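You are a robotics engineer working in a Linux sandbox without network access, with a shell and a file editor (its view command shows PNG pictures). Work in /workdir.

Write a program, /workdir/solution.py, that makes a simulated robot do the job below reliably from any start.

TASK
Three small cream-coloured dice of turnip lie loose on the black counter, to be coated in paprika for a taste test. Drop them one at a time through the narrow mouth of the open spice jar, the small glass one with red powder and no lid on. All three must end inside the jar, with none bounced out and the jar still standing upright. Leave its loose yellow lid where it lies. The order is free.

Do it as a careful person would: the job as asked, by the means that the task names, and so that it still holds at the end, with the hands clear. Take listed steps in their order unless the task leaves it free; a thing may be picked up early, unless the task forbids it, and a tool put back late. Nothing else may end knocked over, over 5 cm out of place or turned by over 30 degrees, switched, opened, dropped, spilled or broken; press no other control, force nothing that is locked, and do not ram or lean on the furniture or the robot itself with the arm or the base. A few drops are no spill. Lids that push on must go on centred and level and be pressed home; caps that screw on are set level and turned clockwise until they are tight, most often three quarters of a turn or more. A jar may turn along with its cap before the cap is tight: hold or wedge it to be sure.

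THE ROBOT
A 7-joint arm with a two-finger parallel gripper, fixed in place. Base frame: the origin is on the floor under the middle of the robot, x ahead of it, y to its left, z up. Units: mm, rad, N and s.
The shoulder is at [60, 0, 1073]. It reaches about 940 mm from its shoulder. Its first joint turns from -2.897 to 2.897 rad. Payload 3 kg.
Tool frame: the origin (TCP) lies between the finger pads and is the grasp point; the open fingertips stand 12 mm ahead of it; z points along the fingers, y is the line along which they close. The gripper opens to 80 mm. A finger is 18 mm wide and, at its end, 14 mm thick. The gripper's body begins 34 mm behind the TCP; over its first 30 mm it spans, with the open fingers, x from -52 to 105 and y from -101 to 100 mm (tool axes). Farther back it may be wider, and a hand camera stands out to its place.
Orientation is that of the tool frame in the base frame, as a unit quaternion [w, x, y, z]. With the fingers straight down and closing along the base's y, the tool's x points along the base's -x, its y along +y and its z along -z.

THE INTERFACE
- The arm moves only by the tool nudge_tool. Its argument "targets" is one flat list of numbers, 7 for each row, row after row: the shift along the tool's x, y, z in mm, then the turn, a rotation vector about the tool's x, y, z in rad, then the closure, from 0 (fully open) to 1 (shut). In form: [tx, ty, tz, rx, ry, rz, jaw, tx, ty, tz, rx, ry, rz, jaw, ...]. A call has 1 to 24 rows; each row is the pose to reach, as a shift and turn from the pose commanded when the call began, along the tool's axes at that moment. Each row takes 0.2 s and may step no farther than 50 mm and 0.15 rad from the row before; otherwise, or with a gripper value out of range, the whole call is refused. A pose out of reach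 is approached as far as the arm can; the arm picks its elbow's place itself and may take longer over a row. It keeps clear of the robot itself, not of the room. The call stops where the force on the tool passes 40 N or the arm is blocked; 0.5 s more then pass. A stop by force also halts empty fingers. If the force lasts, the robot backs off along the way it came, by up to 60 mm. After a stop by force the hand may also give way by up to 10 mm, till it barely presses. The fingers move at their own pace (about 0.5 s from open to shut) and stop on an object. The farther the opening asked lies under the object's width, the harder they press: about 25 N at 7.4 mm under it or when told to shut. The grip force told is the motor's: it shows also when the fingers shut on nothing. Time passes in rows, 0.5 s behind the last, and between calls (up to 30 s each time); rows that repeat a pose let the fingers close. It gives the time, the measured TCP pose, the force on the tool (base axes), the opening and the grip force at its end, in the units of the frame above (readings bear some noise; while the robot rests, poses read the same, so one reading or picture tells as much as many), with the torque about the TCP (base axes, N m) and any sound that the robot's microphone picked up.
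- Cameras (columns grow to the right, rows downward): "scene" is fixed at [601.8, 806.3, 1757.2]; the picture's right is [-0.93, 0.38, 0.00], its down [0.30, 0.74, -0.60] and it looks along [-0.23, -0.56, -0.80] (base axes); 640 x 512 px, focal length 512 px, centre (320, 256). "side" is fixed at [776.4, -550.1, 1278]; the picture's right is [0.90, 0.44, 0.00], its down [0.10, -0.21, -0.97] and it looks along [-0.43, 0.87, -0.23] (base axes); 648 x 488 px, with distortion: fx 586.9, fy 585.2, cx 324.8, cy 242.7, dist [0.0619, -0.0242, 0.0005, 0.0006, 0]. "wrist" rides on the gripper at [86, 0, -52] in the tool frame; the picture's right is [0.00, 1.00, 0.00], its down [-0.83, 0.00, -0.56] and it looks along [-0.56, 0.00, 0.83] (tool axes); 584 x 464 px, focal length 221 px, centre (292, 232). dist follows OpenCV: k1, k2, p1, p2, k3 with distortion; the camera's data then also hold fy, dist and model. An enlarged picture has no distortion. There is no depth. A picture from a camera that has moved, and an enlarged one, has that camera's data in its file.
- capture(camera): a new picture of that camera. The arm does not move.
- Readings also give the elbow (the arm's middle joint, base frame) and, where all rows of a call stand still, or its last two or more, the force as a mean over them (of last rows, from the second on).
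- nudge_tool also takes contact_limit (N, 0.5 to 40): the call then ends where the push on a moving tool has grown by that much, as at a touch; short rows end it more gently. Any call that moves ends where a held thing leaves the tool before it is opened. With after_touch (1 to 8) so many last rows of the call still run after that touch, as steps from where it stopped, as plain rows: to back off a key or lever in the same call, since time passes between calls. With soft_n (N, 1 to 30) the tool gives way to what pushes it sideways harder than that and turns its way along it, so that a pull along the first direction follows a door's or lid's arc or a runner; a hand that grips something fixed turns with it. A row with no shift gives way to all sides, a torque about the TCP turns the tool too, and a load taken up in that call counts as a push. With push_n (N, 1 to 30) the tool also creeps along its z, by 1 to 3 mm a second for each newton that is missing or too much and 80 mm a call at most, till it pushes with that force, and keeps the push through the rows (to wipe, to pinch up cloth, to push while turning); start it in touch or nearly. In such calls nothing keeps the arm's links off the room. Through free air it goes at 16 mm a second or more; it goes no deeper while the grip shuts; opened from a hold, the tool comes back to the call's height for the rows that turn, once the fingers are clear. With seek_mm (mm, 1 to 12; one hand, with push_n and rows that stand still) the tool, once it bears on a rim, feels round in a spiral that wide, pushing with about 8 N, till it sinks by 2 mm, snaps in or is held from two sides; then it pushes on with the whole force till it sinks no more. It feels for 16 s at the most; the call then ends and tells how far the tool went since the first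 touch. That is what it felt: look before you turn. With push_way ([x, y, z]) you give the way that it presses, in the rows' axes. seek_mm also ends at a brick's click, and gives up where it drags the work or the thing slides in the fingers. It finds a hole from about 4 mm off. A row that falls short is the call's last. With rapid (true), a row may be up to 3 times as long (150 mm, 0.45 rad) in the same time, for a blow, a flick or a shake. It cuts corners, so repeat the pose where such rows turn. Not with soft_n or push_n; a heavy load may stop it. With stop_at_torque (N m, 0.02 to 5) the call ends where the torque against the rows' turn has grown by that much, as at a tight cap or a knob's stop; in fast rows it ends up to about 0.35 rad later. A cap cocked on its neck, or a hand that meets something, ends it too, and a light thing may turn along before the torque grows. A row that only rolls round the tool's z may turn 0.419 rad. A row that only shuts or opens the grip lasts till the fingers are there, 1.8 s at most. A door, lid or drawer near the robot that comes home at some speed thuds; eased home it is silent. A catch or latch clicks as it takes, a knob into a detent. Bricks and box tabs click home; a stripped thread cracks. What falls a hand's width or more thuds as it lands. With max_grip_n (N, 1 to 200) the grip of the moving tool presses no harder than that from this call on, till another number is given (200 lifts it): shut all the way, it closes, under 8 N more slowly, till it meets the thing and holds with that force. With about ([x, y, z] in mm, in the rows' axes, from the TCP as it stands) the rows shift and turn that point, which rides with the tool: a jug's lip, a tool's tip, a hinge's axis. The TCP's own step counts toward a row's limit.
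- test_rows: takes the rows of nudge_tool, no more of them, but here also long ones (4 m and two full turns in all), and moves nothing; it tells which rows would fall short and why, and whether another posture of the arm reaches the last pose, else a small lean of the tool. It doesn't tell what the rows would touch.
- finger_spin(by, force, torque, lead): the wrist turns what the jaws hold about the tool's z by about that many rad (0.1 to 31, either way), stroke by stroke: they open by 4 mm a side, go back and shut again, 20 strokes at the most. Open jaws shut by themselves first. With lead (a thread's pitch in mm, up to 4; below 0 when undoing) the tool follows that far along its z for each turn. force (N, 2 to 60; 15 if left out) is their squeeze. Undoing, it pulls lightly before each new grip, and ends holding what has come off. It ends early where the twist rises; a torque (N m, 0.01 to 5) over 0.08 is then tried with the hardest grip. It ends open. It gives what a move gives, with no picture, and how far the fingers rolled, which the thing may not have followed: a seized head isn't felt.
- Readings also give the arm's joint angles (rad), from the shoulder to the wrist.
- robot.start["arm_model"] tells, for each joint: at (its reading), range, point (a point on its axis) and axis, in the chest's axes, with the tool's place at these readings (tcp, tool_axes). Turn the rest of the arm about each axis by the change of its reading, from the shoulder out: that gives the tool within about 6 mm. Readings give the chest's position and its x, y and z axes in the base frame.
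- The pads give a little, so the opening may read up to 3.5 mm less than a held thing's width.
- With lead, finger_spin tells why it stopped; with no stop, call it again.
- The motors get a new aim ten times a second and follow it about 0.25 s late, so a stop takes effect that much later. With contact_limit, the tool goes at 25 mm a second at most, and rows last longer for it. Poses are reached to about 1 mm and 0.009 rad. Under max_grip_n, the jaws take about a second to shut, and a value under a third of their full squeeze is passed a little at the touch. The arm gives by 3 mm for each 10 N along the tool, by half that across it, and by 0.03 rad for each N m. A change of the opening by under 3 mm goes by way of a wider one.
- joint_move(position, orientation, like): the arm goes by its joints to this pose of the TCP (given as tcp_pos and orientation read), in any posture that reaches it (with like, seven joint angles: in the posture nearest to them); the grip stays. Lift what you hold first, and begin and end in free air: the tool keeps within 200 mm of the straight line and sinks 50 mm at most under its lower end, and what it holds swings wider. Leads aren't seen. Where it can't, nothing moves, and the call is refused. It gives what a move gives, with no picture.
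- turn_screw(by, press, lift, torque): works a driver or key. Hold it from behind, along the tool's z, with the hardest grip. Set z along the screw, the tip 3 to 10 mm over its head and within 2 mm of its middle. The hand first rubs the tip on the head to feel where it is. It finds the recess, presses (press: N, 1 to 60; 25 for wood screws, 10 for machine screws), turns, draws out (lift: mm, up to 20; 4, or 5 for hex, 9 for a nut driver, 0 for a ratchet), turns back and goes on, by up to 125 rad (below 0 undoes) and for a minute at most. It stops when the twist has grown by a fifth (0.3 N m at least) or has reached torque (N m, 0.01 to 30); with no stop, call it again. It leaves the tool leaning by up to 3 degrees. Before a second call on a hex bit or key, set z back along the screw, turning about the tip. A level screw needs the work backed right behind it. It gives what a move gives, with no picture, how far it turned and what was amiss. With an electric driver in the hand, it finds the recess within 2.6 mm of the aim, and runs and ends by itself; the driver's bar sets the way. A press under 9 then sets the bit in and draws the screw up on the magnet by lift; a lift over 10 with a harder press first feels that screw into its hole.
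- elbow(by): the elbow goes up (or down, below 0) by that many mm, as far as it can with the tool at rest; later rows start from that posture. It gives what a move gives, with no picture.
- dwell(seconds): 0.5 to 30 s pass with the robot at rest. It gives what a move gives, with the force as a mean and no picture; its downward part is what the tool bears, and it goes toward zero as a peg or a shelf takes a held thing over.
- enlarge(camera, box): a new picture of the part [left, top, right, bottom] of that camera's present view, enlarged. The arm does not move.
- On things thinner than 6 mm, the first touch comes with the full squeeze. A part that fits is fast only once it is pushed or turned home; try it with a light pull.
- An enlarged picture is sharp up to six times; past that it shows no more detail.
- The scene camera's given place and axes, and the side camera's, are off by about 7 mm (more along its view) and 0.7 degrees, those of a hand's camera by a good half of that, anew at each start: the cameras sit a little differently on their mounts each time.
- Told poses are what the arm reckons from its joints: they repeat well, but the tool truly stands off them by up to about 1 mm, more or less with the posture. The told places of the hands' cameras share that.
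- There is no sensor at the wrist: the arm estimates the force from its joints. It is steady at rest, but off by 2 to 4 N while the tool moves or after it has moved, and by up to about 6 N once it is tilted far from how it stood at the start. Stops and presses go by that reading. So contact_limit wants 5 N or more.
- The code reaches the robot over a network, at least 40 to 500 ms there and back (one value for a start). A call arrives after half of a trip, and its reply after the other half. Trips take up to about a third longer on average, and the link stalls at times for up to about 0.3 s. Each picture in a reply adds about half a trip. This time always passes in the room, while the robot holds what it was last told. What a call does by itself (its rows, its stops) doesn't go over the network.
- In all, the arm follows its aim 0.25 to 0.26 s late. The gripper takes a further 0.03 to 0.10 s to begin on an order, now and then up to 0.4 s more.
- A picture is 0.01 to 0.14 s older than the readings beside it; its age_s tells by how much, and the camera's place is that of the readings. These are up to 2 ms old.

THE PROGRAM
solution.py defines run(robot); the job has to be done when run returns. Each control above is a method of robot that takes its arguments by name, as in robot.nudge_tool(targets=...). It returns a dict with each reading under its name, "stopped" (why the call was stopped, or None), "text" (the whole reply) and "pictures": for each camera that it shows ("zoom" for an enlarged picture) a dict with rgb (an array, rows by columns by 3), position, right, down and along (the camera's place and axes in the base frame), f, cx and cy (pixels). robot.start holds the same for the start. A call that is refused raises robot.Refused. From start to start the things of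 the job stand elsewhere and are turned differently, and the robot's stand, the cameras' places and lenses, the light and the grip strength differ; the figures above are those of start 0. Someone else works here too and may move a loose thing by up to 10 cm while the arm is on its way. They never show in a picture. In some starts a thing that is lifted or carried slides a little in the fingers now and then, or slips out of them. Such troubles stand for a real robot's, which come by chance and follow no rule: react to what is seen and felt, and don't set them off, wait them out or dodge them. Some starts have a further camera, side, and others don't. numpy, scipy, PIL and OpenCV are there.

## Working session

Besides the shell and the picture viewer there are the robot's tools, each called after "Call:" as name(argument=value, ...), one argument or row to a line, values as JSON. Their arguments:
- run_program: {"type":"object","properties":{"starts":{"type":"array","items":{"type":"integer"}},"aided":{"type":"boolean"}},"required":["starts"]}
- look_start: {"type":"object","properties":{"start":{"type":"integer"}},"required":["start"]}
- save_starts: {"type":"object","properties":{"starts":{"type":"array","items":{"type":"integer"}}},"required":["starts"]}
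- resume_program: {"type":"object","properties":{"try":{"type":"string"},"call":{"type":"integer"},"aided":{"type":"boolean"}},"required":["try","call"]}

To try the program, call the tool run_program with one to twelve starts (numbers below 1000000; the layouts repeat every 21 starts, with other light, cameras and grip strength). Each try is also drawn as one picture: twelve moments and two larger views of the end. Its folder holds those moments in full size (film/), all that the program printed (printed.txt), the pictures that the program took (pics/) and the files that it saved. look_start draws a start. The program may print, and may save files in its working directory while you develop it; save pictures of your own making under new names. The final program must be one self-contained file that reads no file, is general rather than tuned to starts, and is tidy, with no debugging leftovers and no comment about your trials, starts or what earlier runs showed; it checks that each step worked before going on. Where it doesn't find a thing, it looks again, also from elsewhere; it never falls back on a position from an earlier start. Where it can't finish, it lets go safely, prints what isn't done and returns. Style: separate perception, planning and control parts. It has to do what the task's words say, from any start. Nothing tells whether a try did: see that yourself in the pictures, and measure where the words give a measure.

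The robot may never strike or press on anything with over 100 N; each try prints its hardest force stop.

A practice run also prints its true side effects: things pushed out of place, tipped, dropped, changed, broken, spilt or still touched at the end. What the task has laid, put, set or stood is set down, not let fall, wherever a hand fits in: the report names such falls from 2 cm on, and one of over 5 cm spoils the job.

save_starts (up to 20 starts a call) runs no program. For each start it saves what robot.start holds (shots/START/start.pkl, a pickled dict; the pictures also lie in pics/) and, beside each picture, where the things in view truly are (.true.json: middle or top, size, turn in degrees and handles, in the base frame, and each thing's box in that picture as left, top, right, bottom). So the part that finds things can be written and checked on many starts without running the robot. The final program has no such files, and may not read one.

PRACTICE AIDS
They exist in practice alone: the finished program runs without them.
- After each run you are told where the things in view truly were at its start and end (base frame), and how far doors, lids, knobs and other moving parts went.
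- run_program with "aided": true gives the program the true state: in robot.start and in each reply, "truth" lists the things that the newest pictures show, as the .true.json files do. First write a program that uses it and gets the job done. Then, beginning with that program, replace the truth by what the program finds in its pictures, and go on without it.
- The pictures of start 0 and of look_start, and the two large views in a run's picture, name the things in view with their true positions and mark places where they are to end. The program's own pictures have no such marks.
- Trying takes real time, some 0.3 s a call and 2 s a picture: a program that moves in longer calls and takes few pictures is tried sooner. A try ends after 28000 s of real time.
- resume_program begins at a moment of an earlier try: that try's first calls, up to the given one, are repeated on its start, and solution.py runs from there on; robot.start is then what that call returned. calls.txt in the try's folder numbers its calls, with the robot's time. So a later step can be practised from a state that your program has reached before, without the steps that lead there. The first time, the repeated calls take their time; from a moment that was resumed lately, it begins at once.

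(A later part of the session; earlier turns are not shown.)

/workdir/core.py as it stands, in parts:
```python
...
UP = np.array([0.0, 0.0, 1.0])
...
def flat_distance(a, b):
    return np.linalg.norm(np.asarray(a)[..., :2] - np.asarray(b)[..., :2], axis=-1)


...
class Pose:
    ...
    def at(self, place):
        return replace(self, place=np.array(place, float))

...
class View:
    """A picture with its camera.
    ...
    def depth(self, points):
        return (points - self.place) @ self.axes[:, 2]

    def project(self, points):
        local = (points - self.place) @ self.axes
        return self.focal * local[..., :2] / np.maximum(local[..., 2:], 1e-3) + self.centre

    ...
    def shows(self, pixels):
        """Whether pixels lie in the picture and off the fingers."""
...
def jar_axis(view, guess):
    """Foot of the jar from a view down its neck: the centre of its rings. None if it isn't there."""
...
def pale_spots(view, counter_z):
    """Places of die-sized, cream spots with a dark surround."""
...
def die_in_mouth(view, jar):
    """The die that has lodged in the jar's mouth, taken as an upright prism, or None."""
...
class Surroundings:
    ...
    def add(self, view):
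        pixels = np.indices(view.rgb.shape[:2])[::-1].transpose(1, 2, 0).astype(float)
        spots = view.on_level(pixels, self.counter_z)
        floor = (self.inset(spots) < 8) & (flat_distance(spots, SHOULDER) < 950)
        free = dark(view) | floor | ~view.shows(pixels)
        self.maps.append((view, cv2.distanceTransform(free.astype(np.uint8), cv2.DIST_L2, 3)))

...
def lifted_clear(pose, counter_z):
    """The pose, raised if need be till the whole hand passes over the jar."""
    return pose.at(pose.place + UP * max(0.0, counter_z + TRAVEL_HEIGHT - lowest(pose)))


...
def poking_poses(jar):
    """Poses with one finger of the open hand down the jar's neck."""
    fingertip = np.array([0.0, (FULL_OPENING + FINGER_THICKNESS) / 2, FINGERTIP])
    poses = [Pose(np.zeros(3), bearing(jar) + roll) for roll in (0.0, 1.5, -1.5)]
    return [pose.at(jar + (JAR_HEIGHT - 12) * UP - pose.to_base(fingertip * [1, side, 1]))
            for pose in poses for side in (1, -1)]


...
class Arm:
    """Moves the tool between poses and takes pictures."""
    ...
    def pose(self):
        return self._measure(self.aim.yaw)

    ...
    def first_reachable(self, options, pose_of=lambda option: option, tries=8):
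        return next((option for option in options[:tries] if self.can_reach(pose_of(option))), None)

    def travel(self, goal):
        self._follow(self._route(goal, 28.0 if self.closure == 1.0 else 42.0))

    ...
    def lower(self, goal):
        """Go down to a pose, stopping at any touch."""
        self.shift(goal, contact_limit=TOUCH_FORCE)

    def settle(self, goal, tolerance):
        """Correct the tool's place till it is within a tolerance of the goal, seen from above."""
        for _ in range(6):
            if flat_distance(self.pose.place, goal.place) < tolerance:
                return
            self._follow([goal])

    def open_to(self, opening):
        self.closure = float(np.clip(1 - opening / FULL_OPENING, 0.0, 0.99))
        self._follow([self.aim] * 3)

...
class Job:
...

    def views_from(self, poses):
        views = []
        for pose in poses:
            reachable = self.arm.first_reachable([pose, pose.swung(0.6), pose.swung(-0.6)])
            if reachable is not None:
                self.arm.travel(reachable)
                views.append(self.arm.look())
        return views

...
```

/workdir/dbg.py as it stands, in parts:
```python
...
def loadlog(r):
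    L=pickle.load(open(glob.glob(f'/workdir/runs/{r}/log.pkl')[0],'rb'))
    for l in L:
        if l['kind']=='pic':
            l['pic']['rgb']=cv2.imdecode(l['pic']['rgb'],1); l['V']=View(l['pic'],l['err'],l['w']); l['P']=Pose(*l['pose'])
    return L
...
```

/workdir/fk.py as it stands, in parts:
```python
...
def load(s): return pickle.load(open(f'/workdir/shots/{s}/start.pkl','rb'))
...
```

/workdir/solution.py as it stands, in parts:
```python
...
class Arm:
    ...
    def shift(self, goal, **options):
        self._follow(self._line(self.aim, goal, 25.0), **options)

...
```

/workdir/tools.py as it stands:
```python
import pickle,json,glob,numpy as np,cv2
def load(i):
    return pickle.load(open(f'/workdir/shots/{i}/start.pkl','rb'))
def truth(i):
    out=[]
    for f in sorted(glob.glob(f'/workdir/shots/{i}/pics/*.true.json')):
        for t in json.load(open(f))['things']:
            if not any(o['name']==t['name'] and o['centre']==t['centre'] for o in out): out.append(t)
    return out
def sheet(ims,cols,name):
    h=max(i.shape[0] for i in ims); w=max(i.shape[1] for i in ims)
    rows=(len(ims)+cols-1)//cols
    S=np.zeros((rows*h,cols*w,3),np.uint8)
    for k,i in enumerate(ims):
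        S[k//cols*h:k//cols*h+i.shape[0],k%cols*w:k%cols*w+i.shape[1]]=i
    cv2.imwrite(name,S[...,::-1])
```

Call:
run_program(
  starts=[46,141,51,54,55,56],
)

```text
start 46: the program ran to its end; ended at 372 s after 288 calls; force stops 0; side effects: none; picture: runs/022_start46/film.png
truly, at the start (base frame, mm): turnip chunk middle [101.0, 706.0, 918.0], turned 38.0 degrees; paprika jar middle [204.0, 641.0, 960.0], turned 21.0 degrees; turnip chunk middle [6.0, 805.0, 917.0], turned 107.0 degrees; turnip chunk middle [202.0, 537.0, 918.0], turned 106.0 degrees
truly, at the end (base frame, mm): turnip chunk middle [210.0, 645.0, 948.0], turned 96.0 degrees; paprika jar middle [204.0, 641.0, 960.0], turned 21.0 degrees; turnip chunk middle [198.0, 642.0, 936.0], turned 92.0 degrees; turnip chunk middle [207.0, 646.0, 919.0], turned 0.0 degrees; lid middle [410.0, 481.0, 919.0], turned -45.0 degrees
truly, parts that move: top utensil unit drawer slides from 0 (shut) to 475 (open) mm: 0 at the start, 0 to 0 on the way, 0 at the end; front right knob turns from 0 (shut) to 240 (open) degrees: 0 at the start, 0 to 0 on the way, 0 at the end; back right knob turns from 0 (shut) to 240 (open) degrees: 0 at the start, 0 to 0 on the way, 0 at the end; oven temperature dial turns from 0 (shut) to 260 (open) degrees: 0 at the start, 0 to 0 on the way, 0 at the end; second utensil unit drawer slides from 0 (shut) to 475 (open) mm: 0 at the start, 0 to 0 on the way, 0 at the end; warming knob turns from 0 (shut) to 240 (open) degrees: 0 at the start, 0 to 0 on the way, 0 at the end
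  ready t 13.7 [1.182, -0.152, 0.016, 1.702, 0.003, 1.599, -0.003]
  cal [1.6 1.6 9.8] [ 0.09 -0.45  0.24] 910.66
  survey t 41.3 jar [200. 640.] [[200.0, 535.0], [101.0, 703.0], [7.0, 802.0]]
  carve 4 ([201.8, 535.2], 26.2)
  carve 5 ([201.8, 535.2], 26.2)
  marks 119
  grip w 18.7 F 8.2 roll 61 lean 0 tip 7.9 t 76.3
  shift [ 0.01 -0.9  -0.  ] match 0.97 w 18.7
  shift [0.65 0.8  0.89] match 0.9 w 18.3
setback: the die has shifted in the fingers
  survey t 106.0 jar [203. 641.] [[274.0, 508.0], [101.0, 702.0], [7.0, 802.0]]
  carve 4 ([275.7, 508.2], 26.2)
  carve 5 ([275.7, 508.2], 26.2)
  marks 120
  grip w 18.7 F 8.0 roll 61 lean 0 tip 8.3 t 137.7
  shift [-0.11 -0.7  -0.16] match 1.0 w 18.7
  shift [-0.18  0.4  -0.24] match 1.0 w 18.7
  tip 8 risk 1.09 0.0 depth 6.2
  settle [ 0.09 -0.3  -0.33] t 151.7
  settle [ 0.19 -0.44 -1.17] t 152.7
  shift [ 0.18 -0.2   0.24] match 0.99 w 18.7
1 of 3 dice are in the jar
  survey t 167.9 jar [203. 642.] [[101.0, 702.0], [7.0, 801.0]]
  carve 4 ([101.7, 705.8], 23.7)
  carve 5 ([101.7, 705.8], 23.7)
  marks 120
  grip w 17.2 F 7.5 roll -3 lean 10 tip 3.9 t 210.1
  shift [-0.12  0.1  -0.16] match 0.81 w 17.2
  shift [0.52 0.1  0.73] match 0.91 w 17.2
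setback: the die has shifted in the fingers
  survey t 239.7 jar [203. 642.] [[261.0, 504.0], [7.0, 802.0]]
  carve 4 ([5.8, 802.9], 24.5)
  carve 5 ([5.8, 802.9], 24.5)
  marks 120
  grip w 15.2 F 6.7 roll 45 lean -10 tip 3.9 t 278.9
  shift [-0.06  0.6  -0.08] match 1.0 w 15.2
  shift [-0.   0.1  0. ] match 1.0 w 15.2
  tip 0 risk 0.0 0.0 depth 1.8
  settle [-0.03 -0.02 -0.  ] t 289.8
  settle [0.15 0.01 0.24] t 290.8
  shift [ 0.  -0.1 -0. ] match 1.0 w 15.2
2 of 3 dice are in the jar
  survey t 305.1 jar [203. 642.] [[261.0, 504.0]]
  carve 4 ([263.3, 504.9], 24.0)
  carve 5 ([263.3, 504.9], 24.0)
  marks 120
  grip w 17.2 F 4.4 roll -4 lean 0 tip 4.2 t 338.6
  shift [-0.12  0.2  -0.16] match 0.92 w 17.2
  shift [ 0. -0.  0.] match 0.93 w 17.2
  tip 0 risk 0.0 0.0 depth 1.8
  settle [0.39 0.26 0.41] t 354.0
  settle [ 0.32 -0.05 -0.42] t 355.0
  shift [ 0. -0.  0.] match 0.88 w 17.2
3 of 3 dice are in the jar
  survey t 370.1 jar [203. 642.] []
done: all three dice are in the jar

start 141: the program ran to its end; ended at 271 s after 192 calls; force stops 0; side effects: none; picture: runs/022_start141/film.png
truly, at the start (base frame, mm): turnip chunk middle [126.0, 677.0, 918.0], turned -21.0 degrees; paprika jar middle [147.0, 530.0, 960.0], turned -83.0 degrees; turnip chunk middle [2.0, 827.0, 917.0], turned -71.0 degrees; turnip chunk middle [292.0, 624.0, 918.0], turned 155.0 degrees
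truly, at the end (base frame, mm): turnip chunk middle [146.0, 530.0, 922.0], turned -91.0 degrees; paprika jar middle [147.0, 530.0, 960.0], turned -83.0 degrees; turnip chunk middle [151.0, 540.0, 948.0], turned 10.0 degrees; turnip chunk middle [144.0, 527.0, 939.0], turned 135.0 degrees; lid middle [375.0, 516.0, 919.0], turned -45.0 degrees
truly, parts that move: top utensil unit drawer slides from 0 (shut) to 475 (open) mm: 0 at the start, 0 to 0 on the way, 0 at the end; front right knob turns from 0 (shut) to 240 (open) degrees: 0 at the start, 0 to 0 on the way, 0 at the end; oven temperature dial turns from 0 (shut) to 260 (open) degrees: 0 at the start, 0 to 0 on the way, 0 at the end; back right knob turns from 0 (shut) to 240 (open) degrees: 0 at the start, 0 to 0 on the way, 0 at the end; warming knob turns from 0 (shut) to 240 (open) degrees: 0 at the start, 0 to 0 on the way, 0 at the end; second utensil unit drawer slides from 0 (shut) to 475 (open) mm: 0 at the start, 0 to 0 on the way, 0 at the end
  ready t 13.0 [1.182, -0.148, 0.016, 1.698, 0.002, 1.6, -0.009]
  unreachable [ -73.  487. 1290.] 0 [0. 0. 0.]
  unreachable [ -73.  487. 1290.] 34 [0. 0. 0.]
  unreachable [ -73.  487. 1290.] -34 [0. 0. 0.]
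  cal [ 1.4 -6.2 -7.6] [ 0.38 -0.2   0.53] 908.68
  survey t 38.5 jar [150. 540.] [[125.0, 675.0], [292.0, 621.0], [2.0, 826.0]]
  carve 4 ([126.1, 675.8], 24.6)
  carve 5 ([126.1, 675.8], 24.6)
  marks 120
  grip w 17.3 F 5.9 roll 109 lean 0 tip 3.9 t 82.2
  shift [ 0.  -0.3  0. ] match 0.86 w 17.3
  shift [-0.   0.3 -0. ] match 0.96 w 17.3
  tip 0 risk 0.0 0.0 depth 1.4
  settle [ 0.01 -0.05 -0.3 ] t 95.2
  settle [-0.15  0.21  0.61] t 96.4
  shift [ 0. -0.  0.] match 0.96 w 17.3
1 of 3 dice are in the jar
  survey t 114.5 jar [147. 530.] [[292.0, 622.0], [0.0, 828.0]]
  carve 4 ([292.8, 622.6], 26.6)
  carve 5 ([292.8, 622.6], 26.6)
  marks 108
  grip w 18.9 F 4.8 roll -63 lean 0 tip 8.1 t 164.9
  shift [-0.06 -0.1  -0.08] match 0.98 w 18.9
  shift [ 0. -0.  0.] match 1.0 w 18.9
  tip 0 risk 1.49 1.49 depth 6.0
  settle [ 0.18  0.13 -0.06] t 174.2
  settle [ 0.21  0.42 -0.5 ] t 175.4
  shift [ 0. -0.  0.] match 1.0 w 18.9
2 of 3 dice are in the jar
  survey t 192.3 jar [147. 530.] [[1.0, 827.0]]
  carve 4 ([0.2, 827.5], 24.2)
  marks 73
  grip w 15.1 F 7.6 roll 45 lean -20 tip 4.3 t 235.7
  shift [-0.   0.4 -0. ] match 0.97 w 15.1
  shift [-0.12 -0.   -0.16] match 0.82 w 15.1
  tip 0 risk 0.0 0.0 depth 1.7
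  settle [-0.11 -0.18 -0.11] t 251.2
  settle [-0.13  0.1  -0.12] t 252.4
  shift [ 0.06 -0.1   0.08] match 0.89 w 15.1
3 of 3 dice are in the jar
  survey t 268.8 jar [146. 530.] []
done: all three dice are in the jar

start 51: the program ran to its end; ended at 390 s after 236 calls; force stops 0; side effects: none; picture: runs/022_start51/film.png
truly, at the start (base frame, mm): turnip chunk middle [108.0, 825.0, 918.0], turned -37.0 degrees; paprika jar middle [232.0, 431.0, 960.0], turned 77.0 degrees; turnip chunk middle [167.0, 588.0, 917.0], turned 130.0 degrees; turnip chunk middle [262.0, 659.0, 918.0], turned -8.0 degrees
truly, at the end (base frame, mm): turnip chunk middle [231.0, 424.0, 946.0], turned -46.0 degrees; paprika jar middle [232.0, 431.0, 960.0], turned 77.0 degrees; turnip chunk middle [235.0, 432.0, 921.0], turned 121.0 degrees; turnip chunk middle [233.0, 425.0, 934.0], turned -31.0 degrees
truly, parts that move: top utensil unit drawer slides from 0 (shut) to 475 (open) mm: 0 at the start, 0 to 0 on the way, 0 at the end; front right knob turns from 0 (shut) to 240 (open) degrees: 0 at the start, 0 to 0 on the way, 0 at the end; back right knob turns from 0 (shut) to 240 (open) degrees: 0 at the start, 0 to 0 on the way, 0 at the end; warming knob turns from 0 (shut) to 240 (open) degrees: 0 at the start, 0 to 0 on the way, 0 at the end; oven temperature dial turns from 0 (shut) to 260 (open) degrees: 0 at the start, 0 to 0 on the way, 0 at the end; back left knob turns from 0 (shut) to 240 (open) degrees: 0 at the start, 0 to 0 on the way, 0 at the end
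  ready t 6.4 [1.103, -0.152, 0.068, 1.702, 0.012, 1.599, -0.005]
  cal [ 1.1  2.  -2. ] [ 0.35  0.42 -0.65] 910.25
  survey t 39.6 jar [235. 435.] [[168.0, 587.0], [260.0, 661.0], [108.0, 823.0]]
  carve 4 ([167.8, 587.1], 24.6)
  carve 5 ([167.8, 587.1], 24.6)
  marks 118
  grip w 15.3 F 7.2 roll 81 lean 0 tip 4.0 t 89.0
  shift [-0.07 -0.9  -0.08] match 0.92 w 15.3
  shift [ 0.06 -0.    0.08] match 0.94 w 15.3
  tip 0 risk 0.0 0.0 depth 1.7
  settle [-0.08 -0.15  0.48] t 100.6
  settle [-0.21 -0.42 -0.44] t 102.0
  shift [-0.06  0.   -0.08] match 0.98 w 15.3
1 of 3 dice are in the jar
  survey t 122.0 jar [232. 432.] [[261.0, 662.0], [108.0, 823.0]]
  carve 4 ([259.7, 660.5], 26.2)
  carve 5 ([259.7, 660.5], 26.2)
  marks 120
  grip w 18.9 F 6.3 roll -51 lean 0 tip 8.0 t 171.3
  shift [0.  0.2 0. ] match 0.93 w 18.9
  shift [0.63 0.69 0.78] match 0.88 w 18.6
setback: the die has shifted in the fingers
  survey t 207.6 jar [233. 431.] [[296.0, 569.0], [108.0, 823.0]]
  carve 4 ([294.7, 567.5], 26.4)
  carve 5 ([294.7, 567.5], 26.4)
  marks 120
  grip w 18.9 F 7.5 roll -51 lean 0 tip 7.7 t 258.0
  shift [-0.3   0.6  -0.39] match 0.87 w 18.9
  shift [-0.  -0.1 -0. ] match 0.93 w 18.9
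  tip 8 risk 1.06 0.16 depth 6.0
  settle [ 0.    0.15 -0.07] t 275.2
  settle [ 0.2  -0.11 -0.16] t 276.6
  shift [0.  0.1 0. ] match 0.96 w 18.9
2 of 3 dice are in the jar
  survey t 295.9 jar [233. 431.] [[108.0, 823.0]]
  carve 4 ([108.4, 824.5], 24.3)
  carve 5 ([108.4, 824.5], 24.3)
  marks 120
  grip w 18.5 F 4.7 roll -31 lean -20 tip 4.2 t 344.2
  shift [ 0. -0.  0.] match 0.97 w 18.5
  shift [ 0. -0.  0.] match 0.97 w 18.5
  tip 0 risk 0.0 0.0 depth 1.8
  settle [ 0.19  0.37 -0.93] t 366.1
  settle [ 0.04 -0.07 -0.1 ] t 367.4
  shift [ 0. -0.  0.] match 0.95 w 18.5
3 of 3 dice are in the jar
  survey t 387.2 jar [233. 431.] []
done: all three dice are in the jar

start 54: the program ran to its end; ended at 311 s after 199 calls; force stops 0; side effects: none; picture: runs/022_start54/film.png
truly, at the start (base frame, mm): turnip chunk middle [125.0, 805.0, 918.0], turned 25.0 degrees; paprika jar middle [218.0, 569.0, 960.0], turned 74.0 degrees; turnip chunk middle [293.0, 546.0, 917.0], turned 113.0 degrees; turnip chunk middle [355.0, 499.0, 918.0], turned -35.0 degrees; lid middle [410.0, 481.0, 919.0], turned -45.0 degrees
truly, at the end (base frame, mm): turnip chunk middle [213.0, 572.0, 944.0], turned 23.0 degrees; paprika jar middle [218.0, 566.0, 960.0], turned 63.0 degrees; turnip chunk middle [220.0, 560.0, 933.0], turned 103.0 degrees; turnip chunk middle [216.0, 568.0, 922.0], turned -35.0 degrees; lid middle [410.0, 481.0, 919.0], turned -45.0 degrees
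truly, parts that move: top utensil unit drawer slides from 0 (shut) to 475 (open) mm: 0 at the start, 0 to 0 on the way, 0 at the end; front right knob turns from 0 (shut) to 240 (open) degrees: 0 at the start, 0 to 0 on the way, 0 at the end; back right knob turns from 0 (shut) to 240 (open) degrees: 0 at the start, 0 to 0 on the way, 0 at the end
  ready t 5.0 [1.119, -0.147, 0.073, 1.695, 0.012, 1.606, -0.009]
  cal [ 1.   2.6 -2.9] [-0.12 -0.08  0.04] 910.08
  survey t 37.4 jar [215. 565.] [[355.0, 501.0], [293.0, 545.0], [125.0, 802.0]]
  carve 4 ([353.1, 500.5], 26.1)
  carve 5 ([353.1, 500.5], 26.1)
  marks 111
  grip w 18.9 F 5.5 roll 117 lean 0 tip 7.9 t 84.5
  shift [ 0.06 -0.3   0.08] match 0.93 w 18.9
  shift [-0.06 -0.   -0.08] match 0.65 w 18.9
  tip -8 risk 0.84 0.0 depth 5.5
  settle [-0.06 -0.02 -0.05] t 96.8
  settle [0.12 0.07 0.51] t 98.1
  shift [-0.29 -0.   -0.4 ] match 0.72 w 19.0
  grip w 0.0 F 15.6 roll 101 lean 0 tip 102.4 t 115.7
  settle [-0.32  0.31  0.38] t 123.0
setback: stopped in row 3: the force on the tool changed by as much as was asked; the commanded pose now lies on the row's line, as far along as the tool got
  survey t 138.7 jar [218. 568.] [[293.0, 545.0], [125.0, 802.0]]
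  carve 4 ([293.8, 544.6], 24.2)
  marks 91
  grip w 15.3 F 6.4 roll 77 lean -10 tip 4.0 t 182.6
  shift [-0.13  0.1  -0.15] match 0.99 w 15.3
  shift [0.25 0.   0.31] match 0.93 w 15.3
  tip 0 risk 0.0 0.0 depth 1.9
  settle [-0.07 -0.08 -0.84] t 195.3
  settle [-0.2   0.16  0.24] t 198.9
  shift [-0.25 -0.1  -0.31] match 0.98 w 15.3
2 of 3 dice are in the jar
  survey t 218.2 jar [217. 566.] [[125.0, 802.0]]
  carve 4 ([125.5, 805.2], 24.5)
  carve 5 ([125.5, 805.2], 24.5)
  marks 120
  grip w 17.2 F 5.5 roll 153 lean 10 tip 4.2 t 264.9
  shift [ 0.  -0.1 -0. ] match 0.91 w 17.2
  shift [-0.   0.1  0. ] match 0.91 w 17.2
  tip 0 risk 0.0 0.0 depth 2.1
  settle [0.2  0.09 0.07] t 283.5
  settle [-0.08 -0.34  0.14] t 284.9
  shift [ 0. -0.  0.] match 0.88 w 17.2
3 of 3 dice are in the jar
  survey t 308.0 jar [218. 566.] []
done: all three dice are in the jar

start 55: the program ran to its end; ended at 380 s after 272 calls; force stops 0; side effects: none; picture: runs/022_start55/film.png
truly, at the start (base frame, mm): turnip chunk middle [10.0, 658.0, 918.0], turned -26.0 degrees; paprika jar middle [182.0, 490.0, 960.0], turned 67.0 degrees; turnip chunk middle [151.0, 860.0, 917.0], turned -92.0 degrees; turnip chunk middle [386.0, 321.0, 918.0], turned -19.0 degrees; lid middle [410.0, 481.0, 919.0], turned -45.0 degrees
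truly, at the end (base frame, mm): turnip chunk middle [181.0, 491.0, 922.0], turned -96.0 degrees; paprika jar middle [182.0, 490.0, 960.0], turned 67.0 degrees; turnip chunk middle [151.0, 860.0, 917.0], turned -92.0 degrees; turnip chunk middle [189.0, 485.0, 933.0], turned -2.0 degrees
truly, parts that move: top utensil unit drawer slides from 0 (shut) to 475 (open) mm: 0 at the start, 0 to 0 on the way, 0 at the end; front right knob turns from 0 (shut) to 240 (open) degrees: 0 at the start, 0 to 0 on the way, 0 at the end; oven temperature dial turns from 0 (shut) to 260 (open) degrees: 0 at the start, 0 to 0 on the way, 0 at the end; back right knob turns from 0 (shut) to 240 (open) degrees: 0 at the start, 0 to 0 on the way, 0 at the end; second utensil unit drawer slides from 0 (shut) to 475 (open) mm: 0 at the start, 0 to 0 on the way, 0 at the end
  ready t 4.5 [1.115, -0.15, 0.079, 1.7, 0.005, 1.6, -0.009]
  cal [ 0.4 -1.  -3.1] [ 0.06 -0.05 -0.06] 911.34
  survey t 33.4 jar [185. 500.] [[11.0, 656.0], [387.0, 322.0]]
  carve 4 ([11.3, 655.9], 24.3)
  marks 88
  grip w 17.2 F 6.5 roll 93 lean 0 tip 4.1 t 78.1
  shift [-0.06 -0.2  -0.08] match 0.77 w 17.2
  shift [0.  0.2 0. ] match 0.97 w 17.2
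  tip 0 risk 0.0 0.0 depth 1.7
  settle [ 0.13  0.17 -0.02] t 88.9
  settle [0.04 0.12 0.66] t 90.1
  shift [ 0. -0.  0.] match 0.91 w 17.2
1 of 3 dice are in the jar
  survey t 107.0 jar [182. 490.] [[386.0, 323.0]]
  carve 4 ([384.0, 321.8], 25.7)
  carve 5 ([384.1, 321.5], 25.3)
  marks 106
  grip w 19.0 F 6.0 roll -35 lean 0 tip 7.7 t 151.0
  shift [0.  1.1 0. ] match 0.94 w 19.0
  shift [ 0. -0.  0.] match 0.98 w 19.0
  tip 0 risk 0.07 0.07 depth 5.6
  settle [ 0.28  0.04 -0.34] t 164.3
  settle [-0.43  0.19  0.28] t 167.4
  shift [-1.36 -0.4  -1.98] match 0.85 w 19.0
setback: the die has shifted in the fingers
  survey t 191.3 jar [183. 489.] [[125.0, 628.0]]
  carve 4 ([125.8, 626.2], 26.0)
  carve 5 ([125.9, 626.1], 25.9)
  marks 120
  grip w 19.0 F 6.0 roll -35 lean 0 tip 7.7 t 234.2
  shift [-0.  -0.1 -0. ] match 0.95 w 19.0
  shift [ 0. -0.  0.] match 0.91 w 19.0
  tip 4 risk 0.51 0.11 depth 5.8
  settle [ 0.35  0.08 -0.09] t 249.9
  settle [-0.09 -0.31 -0.54] t 251.0
  shift [-2.18  0.2  -2.99] match 0.79 w 19.0
setback: the die has shifted in the fingers
  survey t 274.9 jar [183. 490.] [[245.0, 630.0]]
  carve 4 ([244.9, 628.0], 26.2)
  carve 5 ([245.0, 627.8], 26.0)
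  marks 120
  grip w 19.0 F 4.7 roll -31 lean 0 tip 8.2 t 318.9
  shift [-0.  -0.3 -0. ] match 0.93 w 19.0
  shift [ 0. -0.  0.] match 0.92 w 19.0
  tip 4 risk 0.59 0.08 depth 6.0
  settle [-0.09  0.68 -0.05] t 333.8
  settle [ 0.15 -0.32 -0.06] t 335.0
  shift [ 0. -0.  0.] match 0.91 w 19.0
2 of 3 dice are in the jar
  survey t 351.6 jar [183. 490.] []
  survey t 376.8 jar [183. 490.] []
not done: 2 of 3 dice were dropped in

start 56: the program ran to its end; ended at 272 s after 235 calls; force stops 0; side effects: none; picture: runs/022_start56/film.png
truly, at the start (base frame, mm): turnip chunk middle [113.0, 586.0, 918.0], turned -17.0 degrees; paprika jar middle [309.0, 549.0, 960.0], turned 65.0 degrees; turnip chunk middle [271.0, 718.0, 917.0], turned -131.0 degrees; turnip chunk middle [203.0, 492.0, 918.0], turned -105.0 degrees; lid middle [410.0, 481.0, 919.0], turned -45.0 degrees
truly, at the end (base frame, mm): turnip chunk middle [307.0, 551.0, 922.0], turned -23.0 degrees; paprika jar middle [309.0, 549.0, 960.0], turned 65.0 degrees; turnip chunk middle [306.0, 542.0, 948.0], turned -59.0 degrees; turnip chunk middle [307.0, 551.0, 938.0], turned -65.0 degrees; lid middle [410.0, 481.0, 919.0], turned -45.0 degrees; lamb piece middle [671.0, 496.0, 952.0], turned -43.0 degrees; lamb piece middle [639.0, 499.0, 932.0], turned -75.0 degrees
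truly, parts that move: top utensil unit drawer slides from 0 (shut) to 475 (open) mm: 0 at the start, 0 to 0 on the way, 0 at the end; front right knob turns from 0 (shut) to 240 (open) degrees: 0 at the start, 0 to 0 on the way, 0 at the end; back right knob turns from 0 (shut) to 240 (open) degrees: 0 at the start, 0 to 0 on the way, 0 at the end
  ready t 4.7 [1.237, -0.148, -0.045, 1.698, -0.007, 1.602, 0.007]
  cal [-1.1 -0.7 -4.4] [-0.32 -0.22 -0.19] 910.14
  survey t 28.8 jar [305. 550.] [[205.0, 493.0], [113.0, 585.0], [271.0, 718.0]]
  carve 4 ([203.7, 494.1], 26.5)
  carve 5 ([203.7, 494.1], 26.5)
  marks 119
  grip w 19.7 F 7.7 roll 97 lean 0 tip 8.4 t 63.5
  shift [ 0.06 -0.    0.08] match 0.97 w 19.7
  shift [0.43 0.2  0.55] match 0.83 w 19.4
  tip -4 risk 1.15 0.76 depth 6.8
  settle [-0.1  -0.12 -0.01] t 71.7
  settle [-0.06 -0.35 -1.76] t 72.6
  shift [-1.    0.51 -1.37] match 0.76 w 19.7
setback: the die has shifted in the fingers
  survey t 94.1 jar [309. 549.] [[113.0, 585.0], [176.0, 625.0], [272.0, 718.0]]
  carve 4 ([113.0, 585.3], 24.6)
  carve 5 ([113.0, 585.3], 24.6)
  marks 120
  grip w 17.3 F 5.5 roll 113 lean 0 tip 5.5 t 126.8
  shift [-0.06 -0.8  -0.08] match 0.86 w 17.3
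  shift [-0.  -0.2 -0. ] match 0.72 w 17.3
  tip 0 risk 0.0 0.0 depth 3.2
  settle [-0.11  0.16 -0.12] t 134.2
  settle [-0.03 -0.13 -0.33] t 135.9
  shift [0.23 0.3  0.33] match 0.7 w 17.3
1 of 3 dice are in the jar
  survey t 151.4 jar [309. 549.] [[176.0, 625.0], [272.0, 718.0]]
  carve 4 ([174.3, 625.4], 26.4)
  carve 5 ([174.3, 625.4], 26.4)
  marks 120
  grip w 18.9 F 7.8 roll 33 lean 0 tip 8.2 t 186.1
  shift [-0.18  0.4  -0.23] match 0.99 w 18.9
  shift [-0.  -0.1 -0. ] match 0.92 w 18.9
  tip -8 risk 1.01 0.34 depth 6.4
  settle [ 0.24 -0.09  0.13] t 196.8
  settle [-0.35  0.18  0.08] t 197.7
  shift [0.  0.1 0. ] match 0.88 w 18.9
2 of 3 dice are in the jar
  survey t 210.3 jar [309. 549.] [[272.0, 717.0]]
  carve 4 ([271.7, 719.1], 24.6)
  carve 5 ([271.7, 719.1], 24.6)
  marks 117
  grip w 15.1 F 7.9 roll 9 lean 0 tip 3.6 t 246.8
  shift [-0.36 -0.3  -0.48] match 0.91 w 15.1
  shift [0.  0.1 0. ] match 0.97 w 15.1
  tip 0 risk 0.0 0.0 depth 1.6
  settle [-0.09 -0.23 -0.25] t 254.9
  settle [-0.39  0.18  0.25] t 257.4
  shift [ 0. -0.  0.] match 0.96 w 15.1
3 of 3 dice are in the jar
  survey t 270.1 jar [309. 549.] []
done: all three dice are in the jar
```

```bash
cd /workdir; cat dbg.py show.py; cat > /tmp/v55.py <<'E'
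import sys; sys.path.insert(0,'/workdir')
from dbg import *
import core,cv2,numpy as np
from PIL import Image
L=loadlog('022_start55')
ims=[]
for e in L:
    if e['kind']=='pic' and e['who']=='views_from' and (e['t']<40 or e['t']>345):
        v=e['view']; P=np.array([151,860,917.]); u=v.project(P)
        if v.depth(P)>0 and v.shows(u):
            sp=core.pale_spots(v,911); near=[s.round() for s in sp if core.flat_distance(s,P)<30]
            c=cv2.getRectSubPix(v.rgb,(60,60),tuple(map(float,u))); c=cv2.resize(c,(240,240),interpolation=cv2.INTER_CUBIC)
            cv2.putText(c,f"{e['t']} {len(near)}",(3,15),0,0.5,(255,255,0),1); ims.append(c)
while len(ims)%6: ims.append(ims[0]*0)
Image.fromarray(np.vstack([np.hstack(ims[i:i+6]) for i in range(0,len(ims),6)])).save('pics/b.png')
E
python3 /tmp/v55.py
```

```text
from tools import *
import core
from core import *
def loadlog(r):
    L=pickle.load(open(glob.glob(f'/workdir/runs/{r}/log.pkl')[0],'rb'))
    for l in L:
        if l['kind']=='pic':
            l['pic']['rgb']=cv2.imdecode(l['pic']['rgb'],1); l['V']=View(l['pic'],l['err'],l['w']); l['P']=Pose(*l['pose'])
    return L
def thumb(l,s=.4,im=None,txt=''):
    im=cv2.resize(l['V'].rgb if im is None else im,None,fx=s,fy=s,interpolation=cv2.INTER_AREA)
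    cv2.putText(im,f"{l['who'][:9]} {l['t']:.0f} {txt}",(2,12),0,.42,(0,255,0),1); return im
from dbg import *
import sys
# usage: show.py scale cols run:t0-t1[:who,who] ...
ims=[]
for spec in sys.argv[3:]:
    p=spec.split(':'); L=loadlog(p[0]); t0,t1=map(float,p[1].split('-')); who=p[2].split(',') if len(p)>2 else None
    for k,l in enumerate(L):
        if l['kind']=='pic' and t0<=l['t']<=t1 and (who is None or any(l['who'].startswith(w) for w in who)):
            im=l['V'].rgb.copy()
            if k+1<len(L) and L[k+1]['kind']=='shift':
                for q in l['V'].project(L[k+1]['contour'])[::2]: cv2.circle(im,tuple(int(v) for v in q),2,(255,0,255),-1)
            ims.append(thumb(l,float(sys.argv[1]),im,p[0][-3:]))
print(len(ims)); sheet(ims[:30],int(sys.argv[2]),'pics/a.png')Traceback (most recent call last):
  File "/tmp/v55.py", line 9, in <module>
    v=e['view']; P=np.array([151,860,917.]); u=v.project(P)
      ~^^^^^^^^
KeyError: 'view'
```

```bash
cd /workdir; sed -i "s/e\['view'\]/e['V']/" /tmp/v55.py; python3 /tmp/v55.py; python3 show.py 0.55 5 022_start54:84-140:pick,check,measure
```

```text
5
```

View /workdir/pics/b.png

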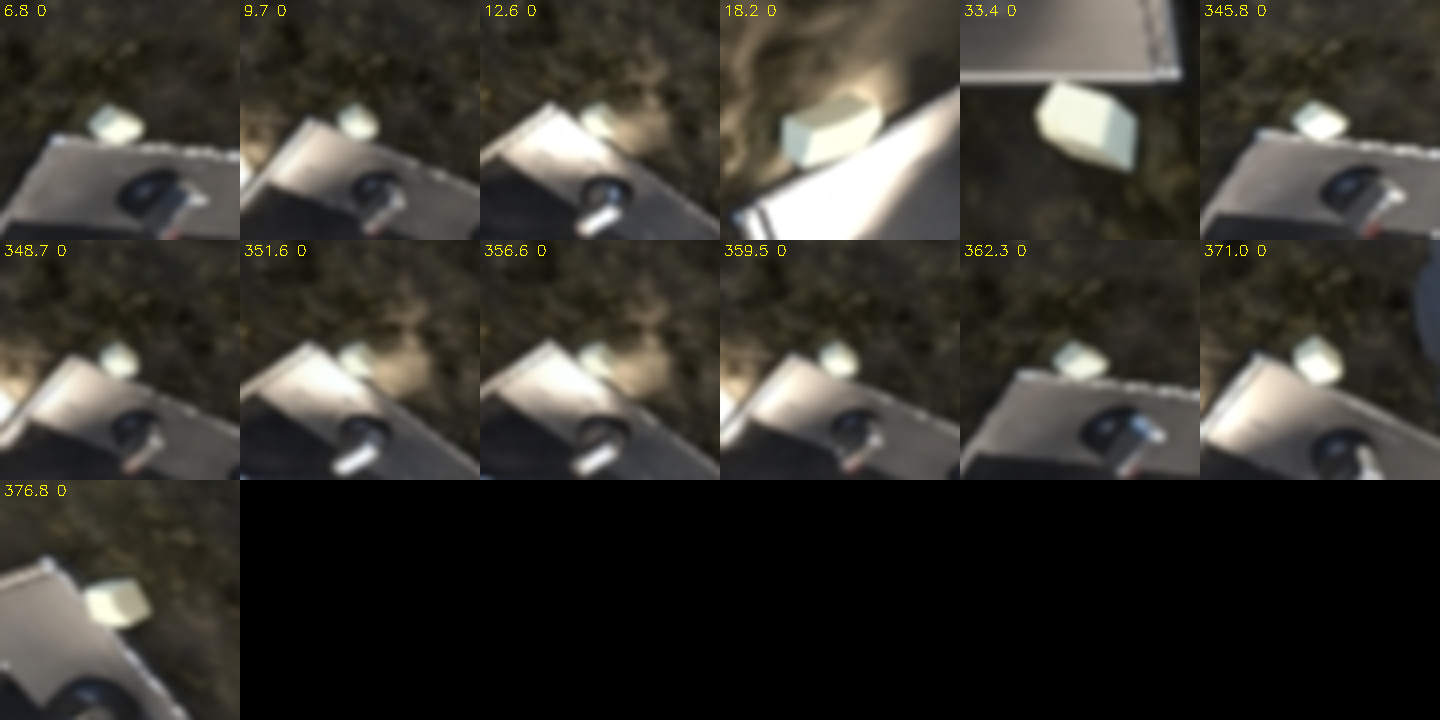

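View /workdir/pics/a.png

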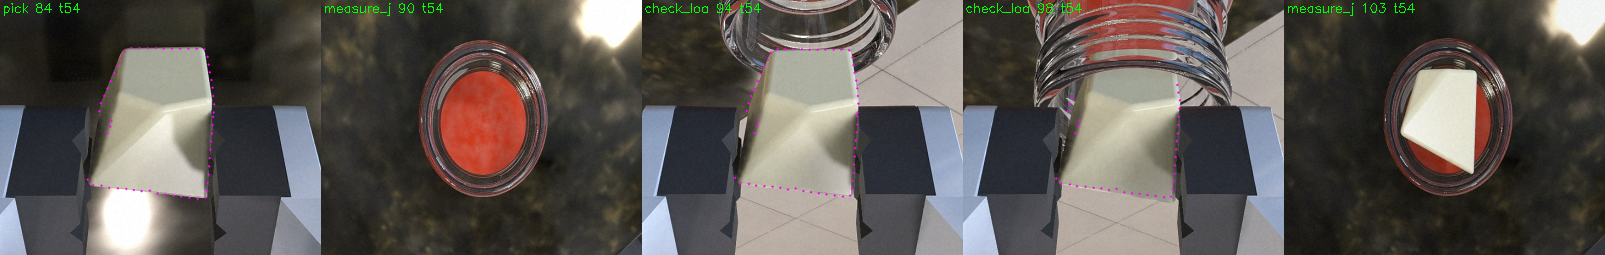

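```bash
cd /workdir; ls runs/022_start54/film; awk '$2>100 && $2<146' runs/022_start54/calls.txt | grep -v test_rows | tr '\n' ';'; python3 show.py 0.6 4 022_start54:100-150:measure,hover
```

```text
00_0s.png
01_21s.png
02_37s.png
03_61s.png
04_84s.png
05_103s.png
06_123s.png
07_147s.png
08_176s.png
09_226s.png
10_266s.png
11_311s.png
64 100.6 s nudge_tool;66 103.2 s nudge_tool;67 103.6 s enlarge;69 106.2 s nudge_tool;70 106.6 s capture;71 108.4 s nudge_tool;72 110.0 s nudge_tool;73 114.0 s nudge_tool;74 115.7 s nudge_tool;76 121.0 s nudge_tool;77 123.0 s nudge_tool;78 125.2 s nudge_tool;79 126.8 s nudge_tool;80 128.3 s nudge_tool;82 131.9 s nudge_tool;83 132.3 s capture;85 135.3 s nudge_tool;86 135.8 s capture;88 138.7 s nudge_tool;89 139.2 s capture;91 143.6 s nudge_tool;92 144.1 s enlarge;3
```

View /workdir/pics/a.png

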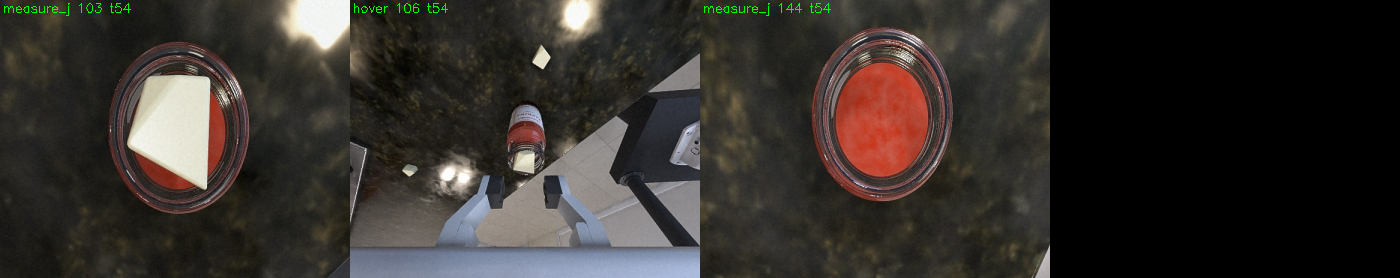

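```bash
cd /workdir; cat core.py > solution.py; cat >> solution.py <<'E'

def run(robot):
    arm=Arm(robot); arm.closure=1.0
    def tell(tag):
        r=robot.capture(camera='side'); r2=robot.capture(camera='scene')
        T=r['truth']+r2['truth']; seen=set()
        out=[]
        for t in T:
            m=t.get('middle')
            if m and ('jar' in t['name'] or 'turnip' in t['name']) and abs(m[0]-218)<30 and abs(m[1]-569)<30 and tuple(m) not in seen:
                seen.add(tuple(m)); out.append((t['name'][:6],m,{k:v for k,v in t.items() if k in('turn','tilt','turn_deg','turned')}))
        print(tag,np.round(arm.reading['ft_force'],1),out)
        return T
    T=tell('start'); print(T[0])
    jar=np.array([[t['middle'] for t in T if 'jar' in t['name']][0]][0],float); jar[2]=910
    L=[l for l in __import__('pickle').load(open('/workdir/runs/022_start54/log.pkl','rb')) if l['kind']=='moved'] if False else None
    jar[:2]=JAR
    poke=arm.first_reachable(poking_poses(jar))
    arm.travel(lifted_clear(poke,910)); arm.open_to(80); arm.settle(lifted_clear(poke,910),0.5)
    for d in (-2,2,4,6,8,10,12):
        try: arm.lower(poke.at(poke.place+(12-d)*UP))
        except Setback as e: print(e)
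        tell(f'depth {d} off {(arm.pose.place-poke.place).round(1)}')
        if d in (6,12): robot.enlarge(camera='side',box=BOX(robot,jar))
def BOX(robot,jar):
    v=View(robot.capture(camera='side')['pictures']['side']); u=v.project(jar+100*UP); return [int(x) for x in (*(u-45),*(u+45))]
E
python3 - <<'E'
import sys; sys.path.insert(0,'/workdir')
from dbg import *
L=loadlog('022_start54'); J=[l['jar'] for l in L if l['kind']=='moved']; print(J[:4])
open('/workdir/solution.py','a').write(f'\nJAR={J[2][:2].round(2).tolist()}\n')
E
```

```text
[array([217.64277652, 568.68225939, 910.08097414]), array([217.53912837, 568.5909444 , 910.08097414]), array([217.52238819, 568.3660214 , 910.08097414]), array([217.62201491, 565.89389222, 910.08097414])]
```

Call:
resume_program(
  try="022_start54",
  call=74,
  aided=true,
)

```text
start 54: the program crashed; ended at 117 s after 2 calls; force stops 0; side effects: none; picture: runs/023_start54/film.png
truly, at the start (base frame, mm): turnip chunk middle [125.0, 805.0, 918.0], turned 25.0 degrees; paprika jar middle [218.0, 569.0, 960.0], turned 74.0 degrees; turnip chunk middle [293.0, 546.0, 917.0], turned 113.0 degrees; turnip chunk middle [355.0, 499.0, 918.0], turned -35.0 degrees; lid middle [410.0, 481.0, 919.0], turned -45.0 degrees
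truly, at the end (base frame, mm): turnip chunk middle [125.0, 805.0, 918.0], turned 25.0 degrees; paprika jar middle [217.0, 566.0, 960.0], turned 63.0 degrees; turnip chunk middle [293.0, 546.0, 917.0], turned 113.0 degrees; lid middle [410.0, 481.0, 919.0], turned -45.0 degrees; front right knob middle [148.0, 926.0, 930.0], turned to 0.0 degrees (shut 0.0, open 240.0); onion slice middle [435.0, 869.0, 937.0], turned -113.0 degrees; onion slice middle [453.0, 866.0, 937.0], turned -103.0 degrees; onion slice middle [454.0, 868.0, 926.0], turned -115.0 degrees; onion slice middle [451.0, 869.0, 921.0], turned -104.0 degrees; onion slice middle [434.0, 892.0, 933.0], turned -123.0 degrees; onion slice middle [476.0, 859.0, 938.0], turned -83.0 degrees; onion slice middle [417.0, 908.0, 943.0], turned -174.0 degrees; spoon rest middle [587.0, 637.0, 924.0], turned 48.0 degrees; onion slice middle [481.0, 861.0, 931.0], turned -86.0 degrees; onion slice middle [415.0, 912.0, 933.0], turned -153.0 degrees; onion slice middle [442.0, 896.0, 928.0], turned -140.0 degrees
truly, parts that move: top utensil unit drawer slides from 0 (shut) to 475 (open) mm: 0 at the start, 0 to 0 on the way, 0 at the end; front right knob turns from 0 (shut) to 240 (open) degrees: 0 at the start, 0 to 0 on the way, 0 at the end
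start [-0.6 -0.2 -1.2] []
{'name': 'turnip chunk', 'centre': [125.0, 805.0, 918.0], 'size': [21.0, 22.0, 16.0], 'yaw': 25.0, 'tilt': 0, 'foot_top_z': [910.0, 926.0]}
Traceback (most recent call last):
  File "solution.py", line 1413, in run
    jar=np.array([[t['middle'] for t in T if 'jar' in t['name']][0]][0],float); jar[2]=910
                   ~^^^^^^^^^^
KeyError: 'middle'
```

```bash
cd /workdir; python3 - <<'E'
s=open('solution.py').read()
a=s.rindex('def run(robot):')
s=s[:a]+'''def run(robot):
    arm=Arm(robot); arm.closure=1-arm.opening/80
    def tell(tag):
        T=robot.capture(camera='side')['truth']; out=[]
        for t in T:
            m=t.get('centre')
            if m and ('jar' in t['name'] or 'turnip' in t['name']) and abs(m[0]-218)<30 and abs(m[1]-569)<30: out.append((t['name'][:6],m,t['yaw'],t['tilt'],t['foot_top_z']))
        print(tag,np.round(arm.reading['ft_force'],1),out)
    tell('start')
    jar=np.array([217.52,568.37,910.08])
    poke=arm.first_reachable(poking_poses(jar))
    arm.travel(lifted_clear(poke,910)); arm.open_to(80); arm.settle(lifted_clear(poke,910),0.5)
    v=View(robot.capture(camera='side')['pictures']['side']); u=v.project(jar+100*UP); box=[int(x) for x in (*(u-45),*(u+45))]
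    for d in (-8,-4,0,3,6,9,12):
        try: arm.lower(poke.at(poke.place+(12-d)*UP))
        except Setback as e: print(e)
        tell(f'depth {d} off {(arm.pose.place-poke.place).round(1)}')
        if d in (-8,3,12): robot.enlarge(camera='side',box=box)
'''
open('solution.py','w').write(s)
E
```

```text
(no output)
```

Call:
resume_program(
  try="022_start54",
  call=70,
  aided=true,
)

```text
start 54: the program ran to its end; ended at 131 s after 22 calls; force stops 0; side effects: none; picture: runs/024_start54/film.png
truly, at the start (base frame, mm): turnip chunk middle [125.0, 805.0, 918.0], turned 25.0 degrees; paprika jar middle [218.0, 569.0, 960.0], turned 74.0 degrees; turnip chunk middle [293.0, 546.0, 917.0], turned 113.0 degrees; turnip chunk middle [355.0, 499.0, 918.0], turned -35.0 degrees; lid middle [410.0, 481.0, 919.0], turned -45.0 degrees
truly, at the end (base frame, mm): turnip chunk middle [125.0, 805.0, 918.0], turned 25.0 degrees; paprika jar middle [218.0, 569.0, 960.0], turned 74.0 degrees; turnip chunk middle [293.0, 546.0, 917.0], turned 113.0 degrees; lid middle [410.0, 481.0, 919.0], turned -45.0 degrees; spoon rest middle [587.0, 637.0, 924.0], turned 48.0 degrees; onion slice middle [435.0, 869.0, 937.0], turned -113.0 degrees; onion slice middle [453.0, 866.0, 937.0], turned -103.0 degrees; onion slice middle [454.0, 868.0, 926.0], turned -115.0 degrees; onion slice middle [451.0, 869.0, 921.0], turned -104.0 degrees; onion slice middle [476.0, 859.0, 938.0], turned -83.0 degrees; onion slice middle [481.0, 861.0, 931.0], turned -86.0 degrees; onion slice middle [434.0, 892.0, 933.0], turned -123.0 degrees; onion slice middle [417.0, 908.0, 943.0], turned -174.0 degrees; lamb piece middle [639.0, 499.0, 932.0],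 turned -75.0 degrees; onion slice middle [442.0, 896.0, 928.0], turned -140.0 degrees; onion slice middle [415.0, 912.0, 933.0], turned -153.0 degrees
truly, parts that move: top utensil unit drawer slides from 0 (shut) to 475 (open) mm: 0 at the start, 0 to 0 on the way, 0 at the end; front right knob turns from 0 (shut) to 240 (open) degrees: 0 at the start, 0 to 0 on the way, 0 at the end
start [-1.4 -1.   0. ] [('paprik', [218.0, 569.0, 960.0], 74.0, 0, [910.0, 1010.0]), ('turnip', [219.0, 567.0, 1008.0], -35.0, 5, [998.0, 1017.0])]
depth -8 off [-0.   0.3 20.2] [ 0.1 -1.8 -1.5] [('paprik', [218.0, 569.0, 960.0], 74.0, 0, [910.0, 1010.0]), ('turnip', [219.0, 567.0, 1008.0], -35.0, 5, [998.0, 1017.0])]
depth -4 off [ 0.2 -0.  15.8] [-0.3 -2.2 -1.5] [('paprik', [218.0, 569.0, 960.0], 74.0, 0, [910.0, 1010.0]), ('turnip', [219.0, 571.0, 922.0], -17.0, 0, [914.0, 930.0])]
depth 0 off [ 0.1 -0.1 12.2] [ 0.  -2.3  0.3] [('paprik', [218.0, 569.0, 960.0], 74.0, 0, [910.0, 1010.0]), ('turnip', [219.0, 571.0, 922.0], -17.0, 0, [914.0, 930.0])]
depth 3 off [-0.   0.1  9.1] [-0.9 -2.4 -0.4] [('paprik', [218.0, 569.0, 960.0], 74.0, 0, [910.0, 1010.0]), ('turnip', [219.0, 571.0, 922.0], -17.0, 0, [914.0, 930.0])]
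depth 6 off [0.3 0.3 5.5] [-1.1 -0.9 -0.7] [('paprik', [218.0, 569.0, 960.0], 74.0, 0, [910.0, 1010.0]), ('turnip', [219.0, 571.0, 922.0], -17.0, 0, [914.0, 930.0])]
depth 9 off [-0.5 -0.   2.8] [-1.1 -3.   0.5] [('paprik', [218.0, 569.0, 960.0], 74.0, 0, [910.0, 1010.0]), ('turnip', [219.0, 571.0, 922.0], -17.0, 0, [914.0, 930.0])]
depth 12 off [-0.1 -0.   0.5] [-2.2 -3.1 -1.2] [('paprik', [218.0, 569.0, 960.0], 74.0, 0, [910.0, 1010.0]), ('turnip', [219.0, 571.0, 922.0], -17.0, 0, [914.0, 930.0])]
```

```bash
cd /workdir; grep -l lodged runs/0{08,12}_*/printed.txt; cat > /tmp/lod.py <<'E'
import sys; sys.path.insert(0,'/workdir')
from dbg import *
import os
for d in sorted(glob.glob('/workdir/runs/012_*')):
    r=os.path.basename(d); L=loadlog(r); calls=[l.split() for l in open(d+'/calls.txt')]
    jar=None
    for l in L:
        if l['kind']=='pic' and l['who']=='measure_jar':
            ax=jar_axis(l['V'],l['args'][0]-100*UP)
            if ax is not None and flat_distance(ax,l['V'].place)<4 and die_in_mouth(l['V'],ax) is not None:
                c=[c for c in calls if c[3]=='enlarge' and abs(float(c[1])-l['t'])<1.0]
                print(r,l['t'],c,ax.round(2).tolist(),l['w'],l['closure'],l['pose'][1])
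E
python3 /tmp/lod.py
```

```text
runs/012_start42/printed.txt
runs/012_start50/printed.txt
runs/012_start53/printed.txt
012_start42 73.0 [['65', '73.0', 's', 'enlarge']] [554.46, 206.34, 909.71] 30.9 0.61375 1.1504864810559559
012_start50 151.1 [['119', '151.2', 's', 'enlarge']] [191.9, 602.31, 910.07] 30.8 0.6174999999999999 2.6075105771810803
012_start53 266.3 [['174', '266.7', 's', 'enlarge']] [131.14, 510.73, 910.74] 30.9 0.6125 1.5071612585608722
```

```bash
cd /workdir; python3 - <<'E'
s=open('solution.py').read()
a=s.rindex('def run(robot):')
s=s[:a]+'''def run(robot):
    arm=Arm(robot); arm.closure=1-arm.opening/80
    jar=min(np.array([[554.46, 206.34, 909.71],[191.9, 602.31, 910.07],[131.14, 510.73, 910.74]]),key=lambda j: flat_distance(j,arm.pose.place))
    def tell(tag):
        T=robot.capture(camera='scene')['truth']; out=[]
        for t in T:
            m=t.get('centre')
            if m and ('jar' in t['name'] or 'turnip' in t['name']) and flat_distance(m,jar)<30 and m[2]>955: out.append((t['name'][:3],[int(v) for v in m],int(t['yaw']),t['tilt'],t['foot_top_z'][1]))
        print(tag,np.round(arm.reading['ft_force'],1),out)
    tell('start')
    poke=arm.first_reachable(poking_poses(jar))
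    arm.travel(lifted_clear(poke,910)); arm.open_to(80); arm.settle(lifted_clear(poke,910),0.5)
    for d in (-11,-8,-5,-2,2,8,-20):
        try: arm.lower(poke.at(poke.place+(12-d)*UP))
        except Setback as e: print(e); tell('stop'); arm.shift(lifted_clear(poke,910)); tell('up'); break
        tell(f'depth {d}')
'''
open('solution.py','w').write(s)
E
```

```text
(no output)
```

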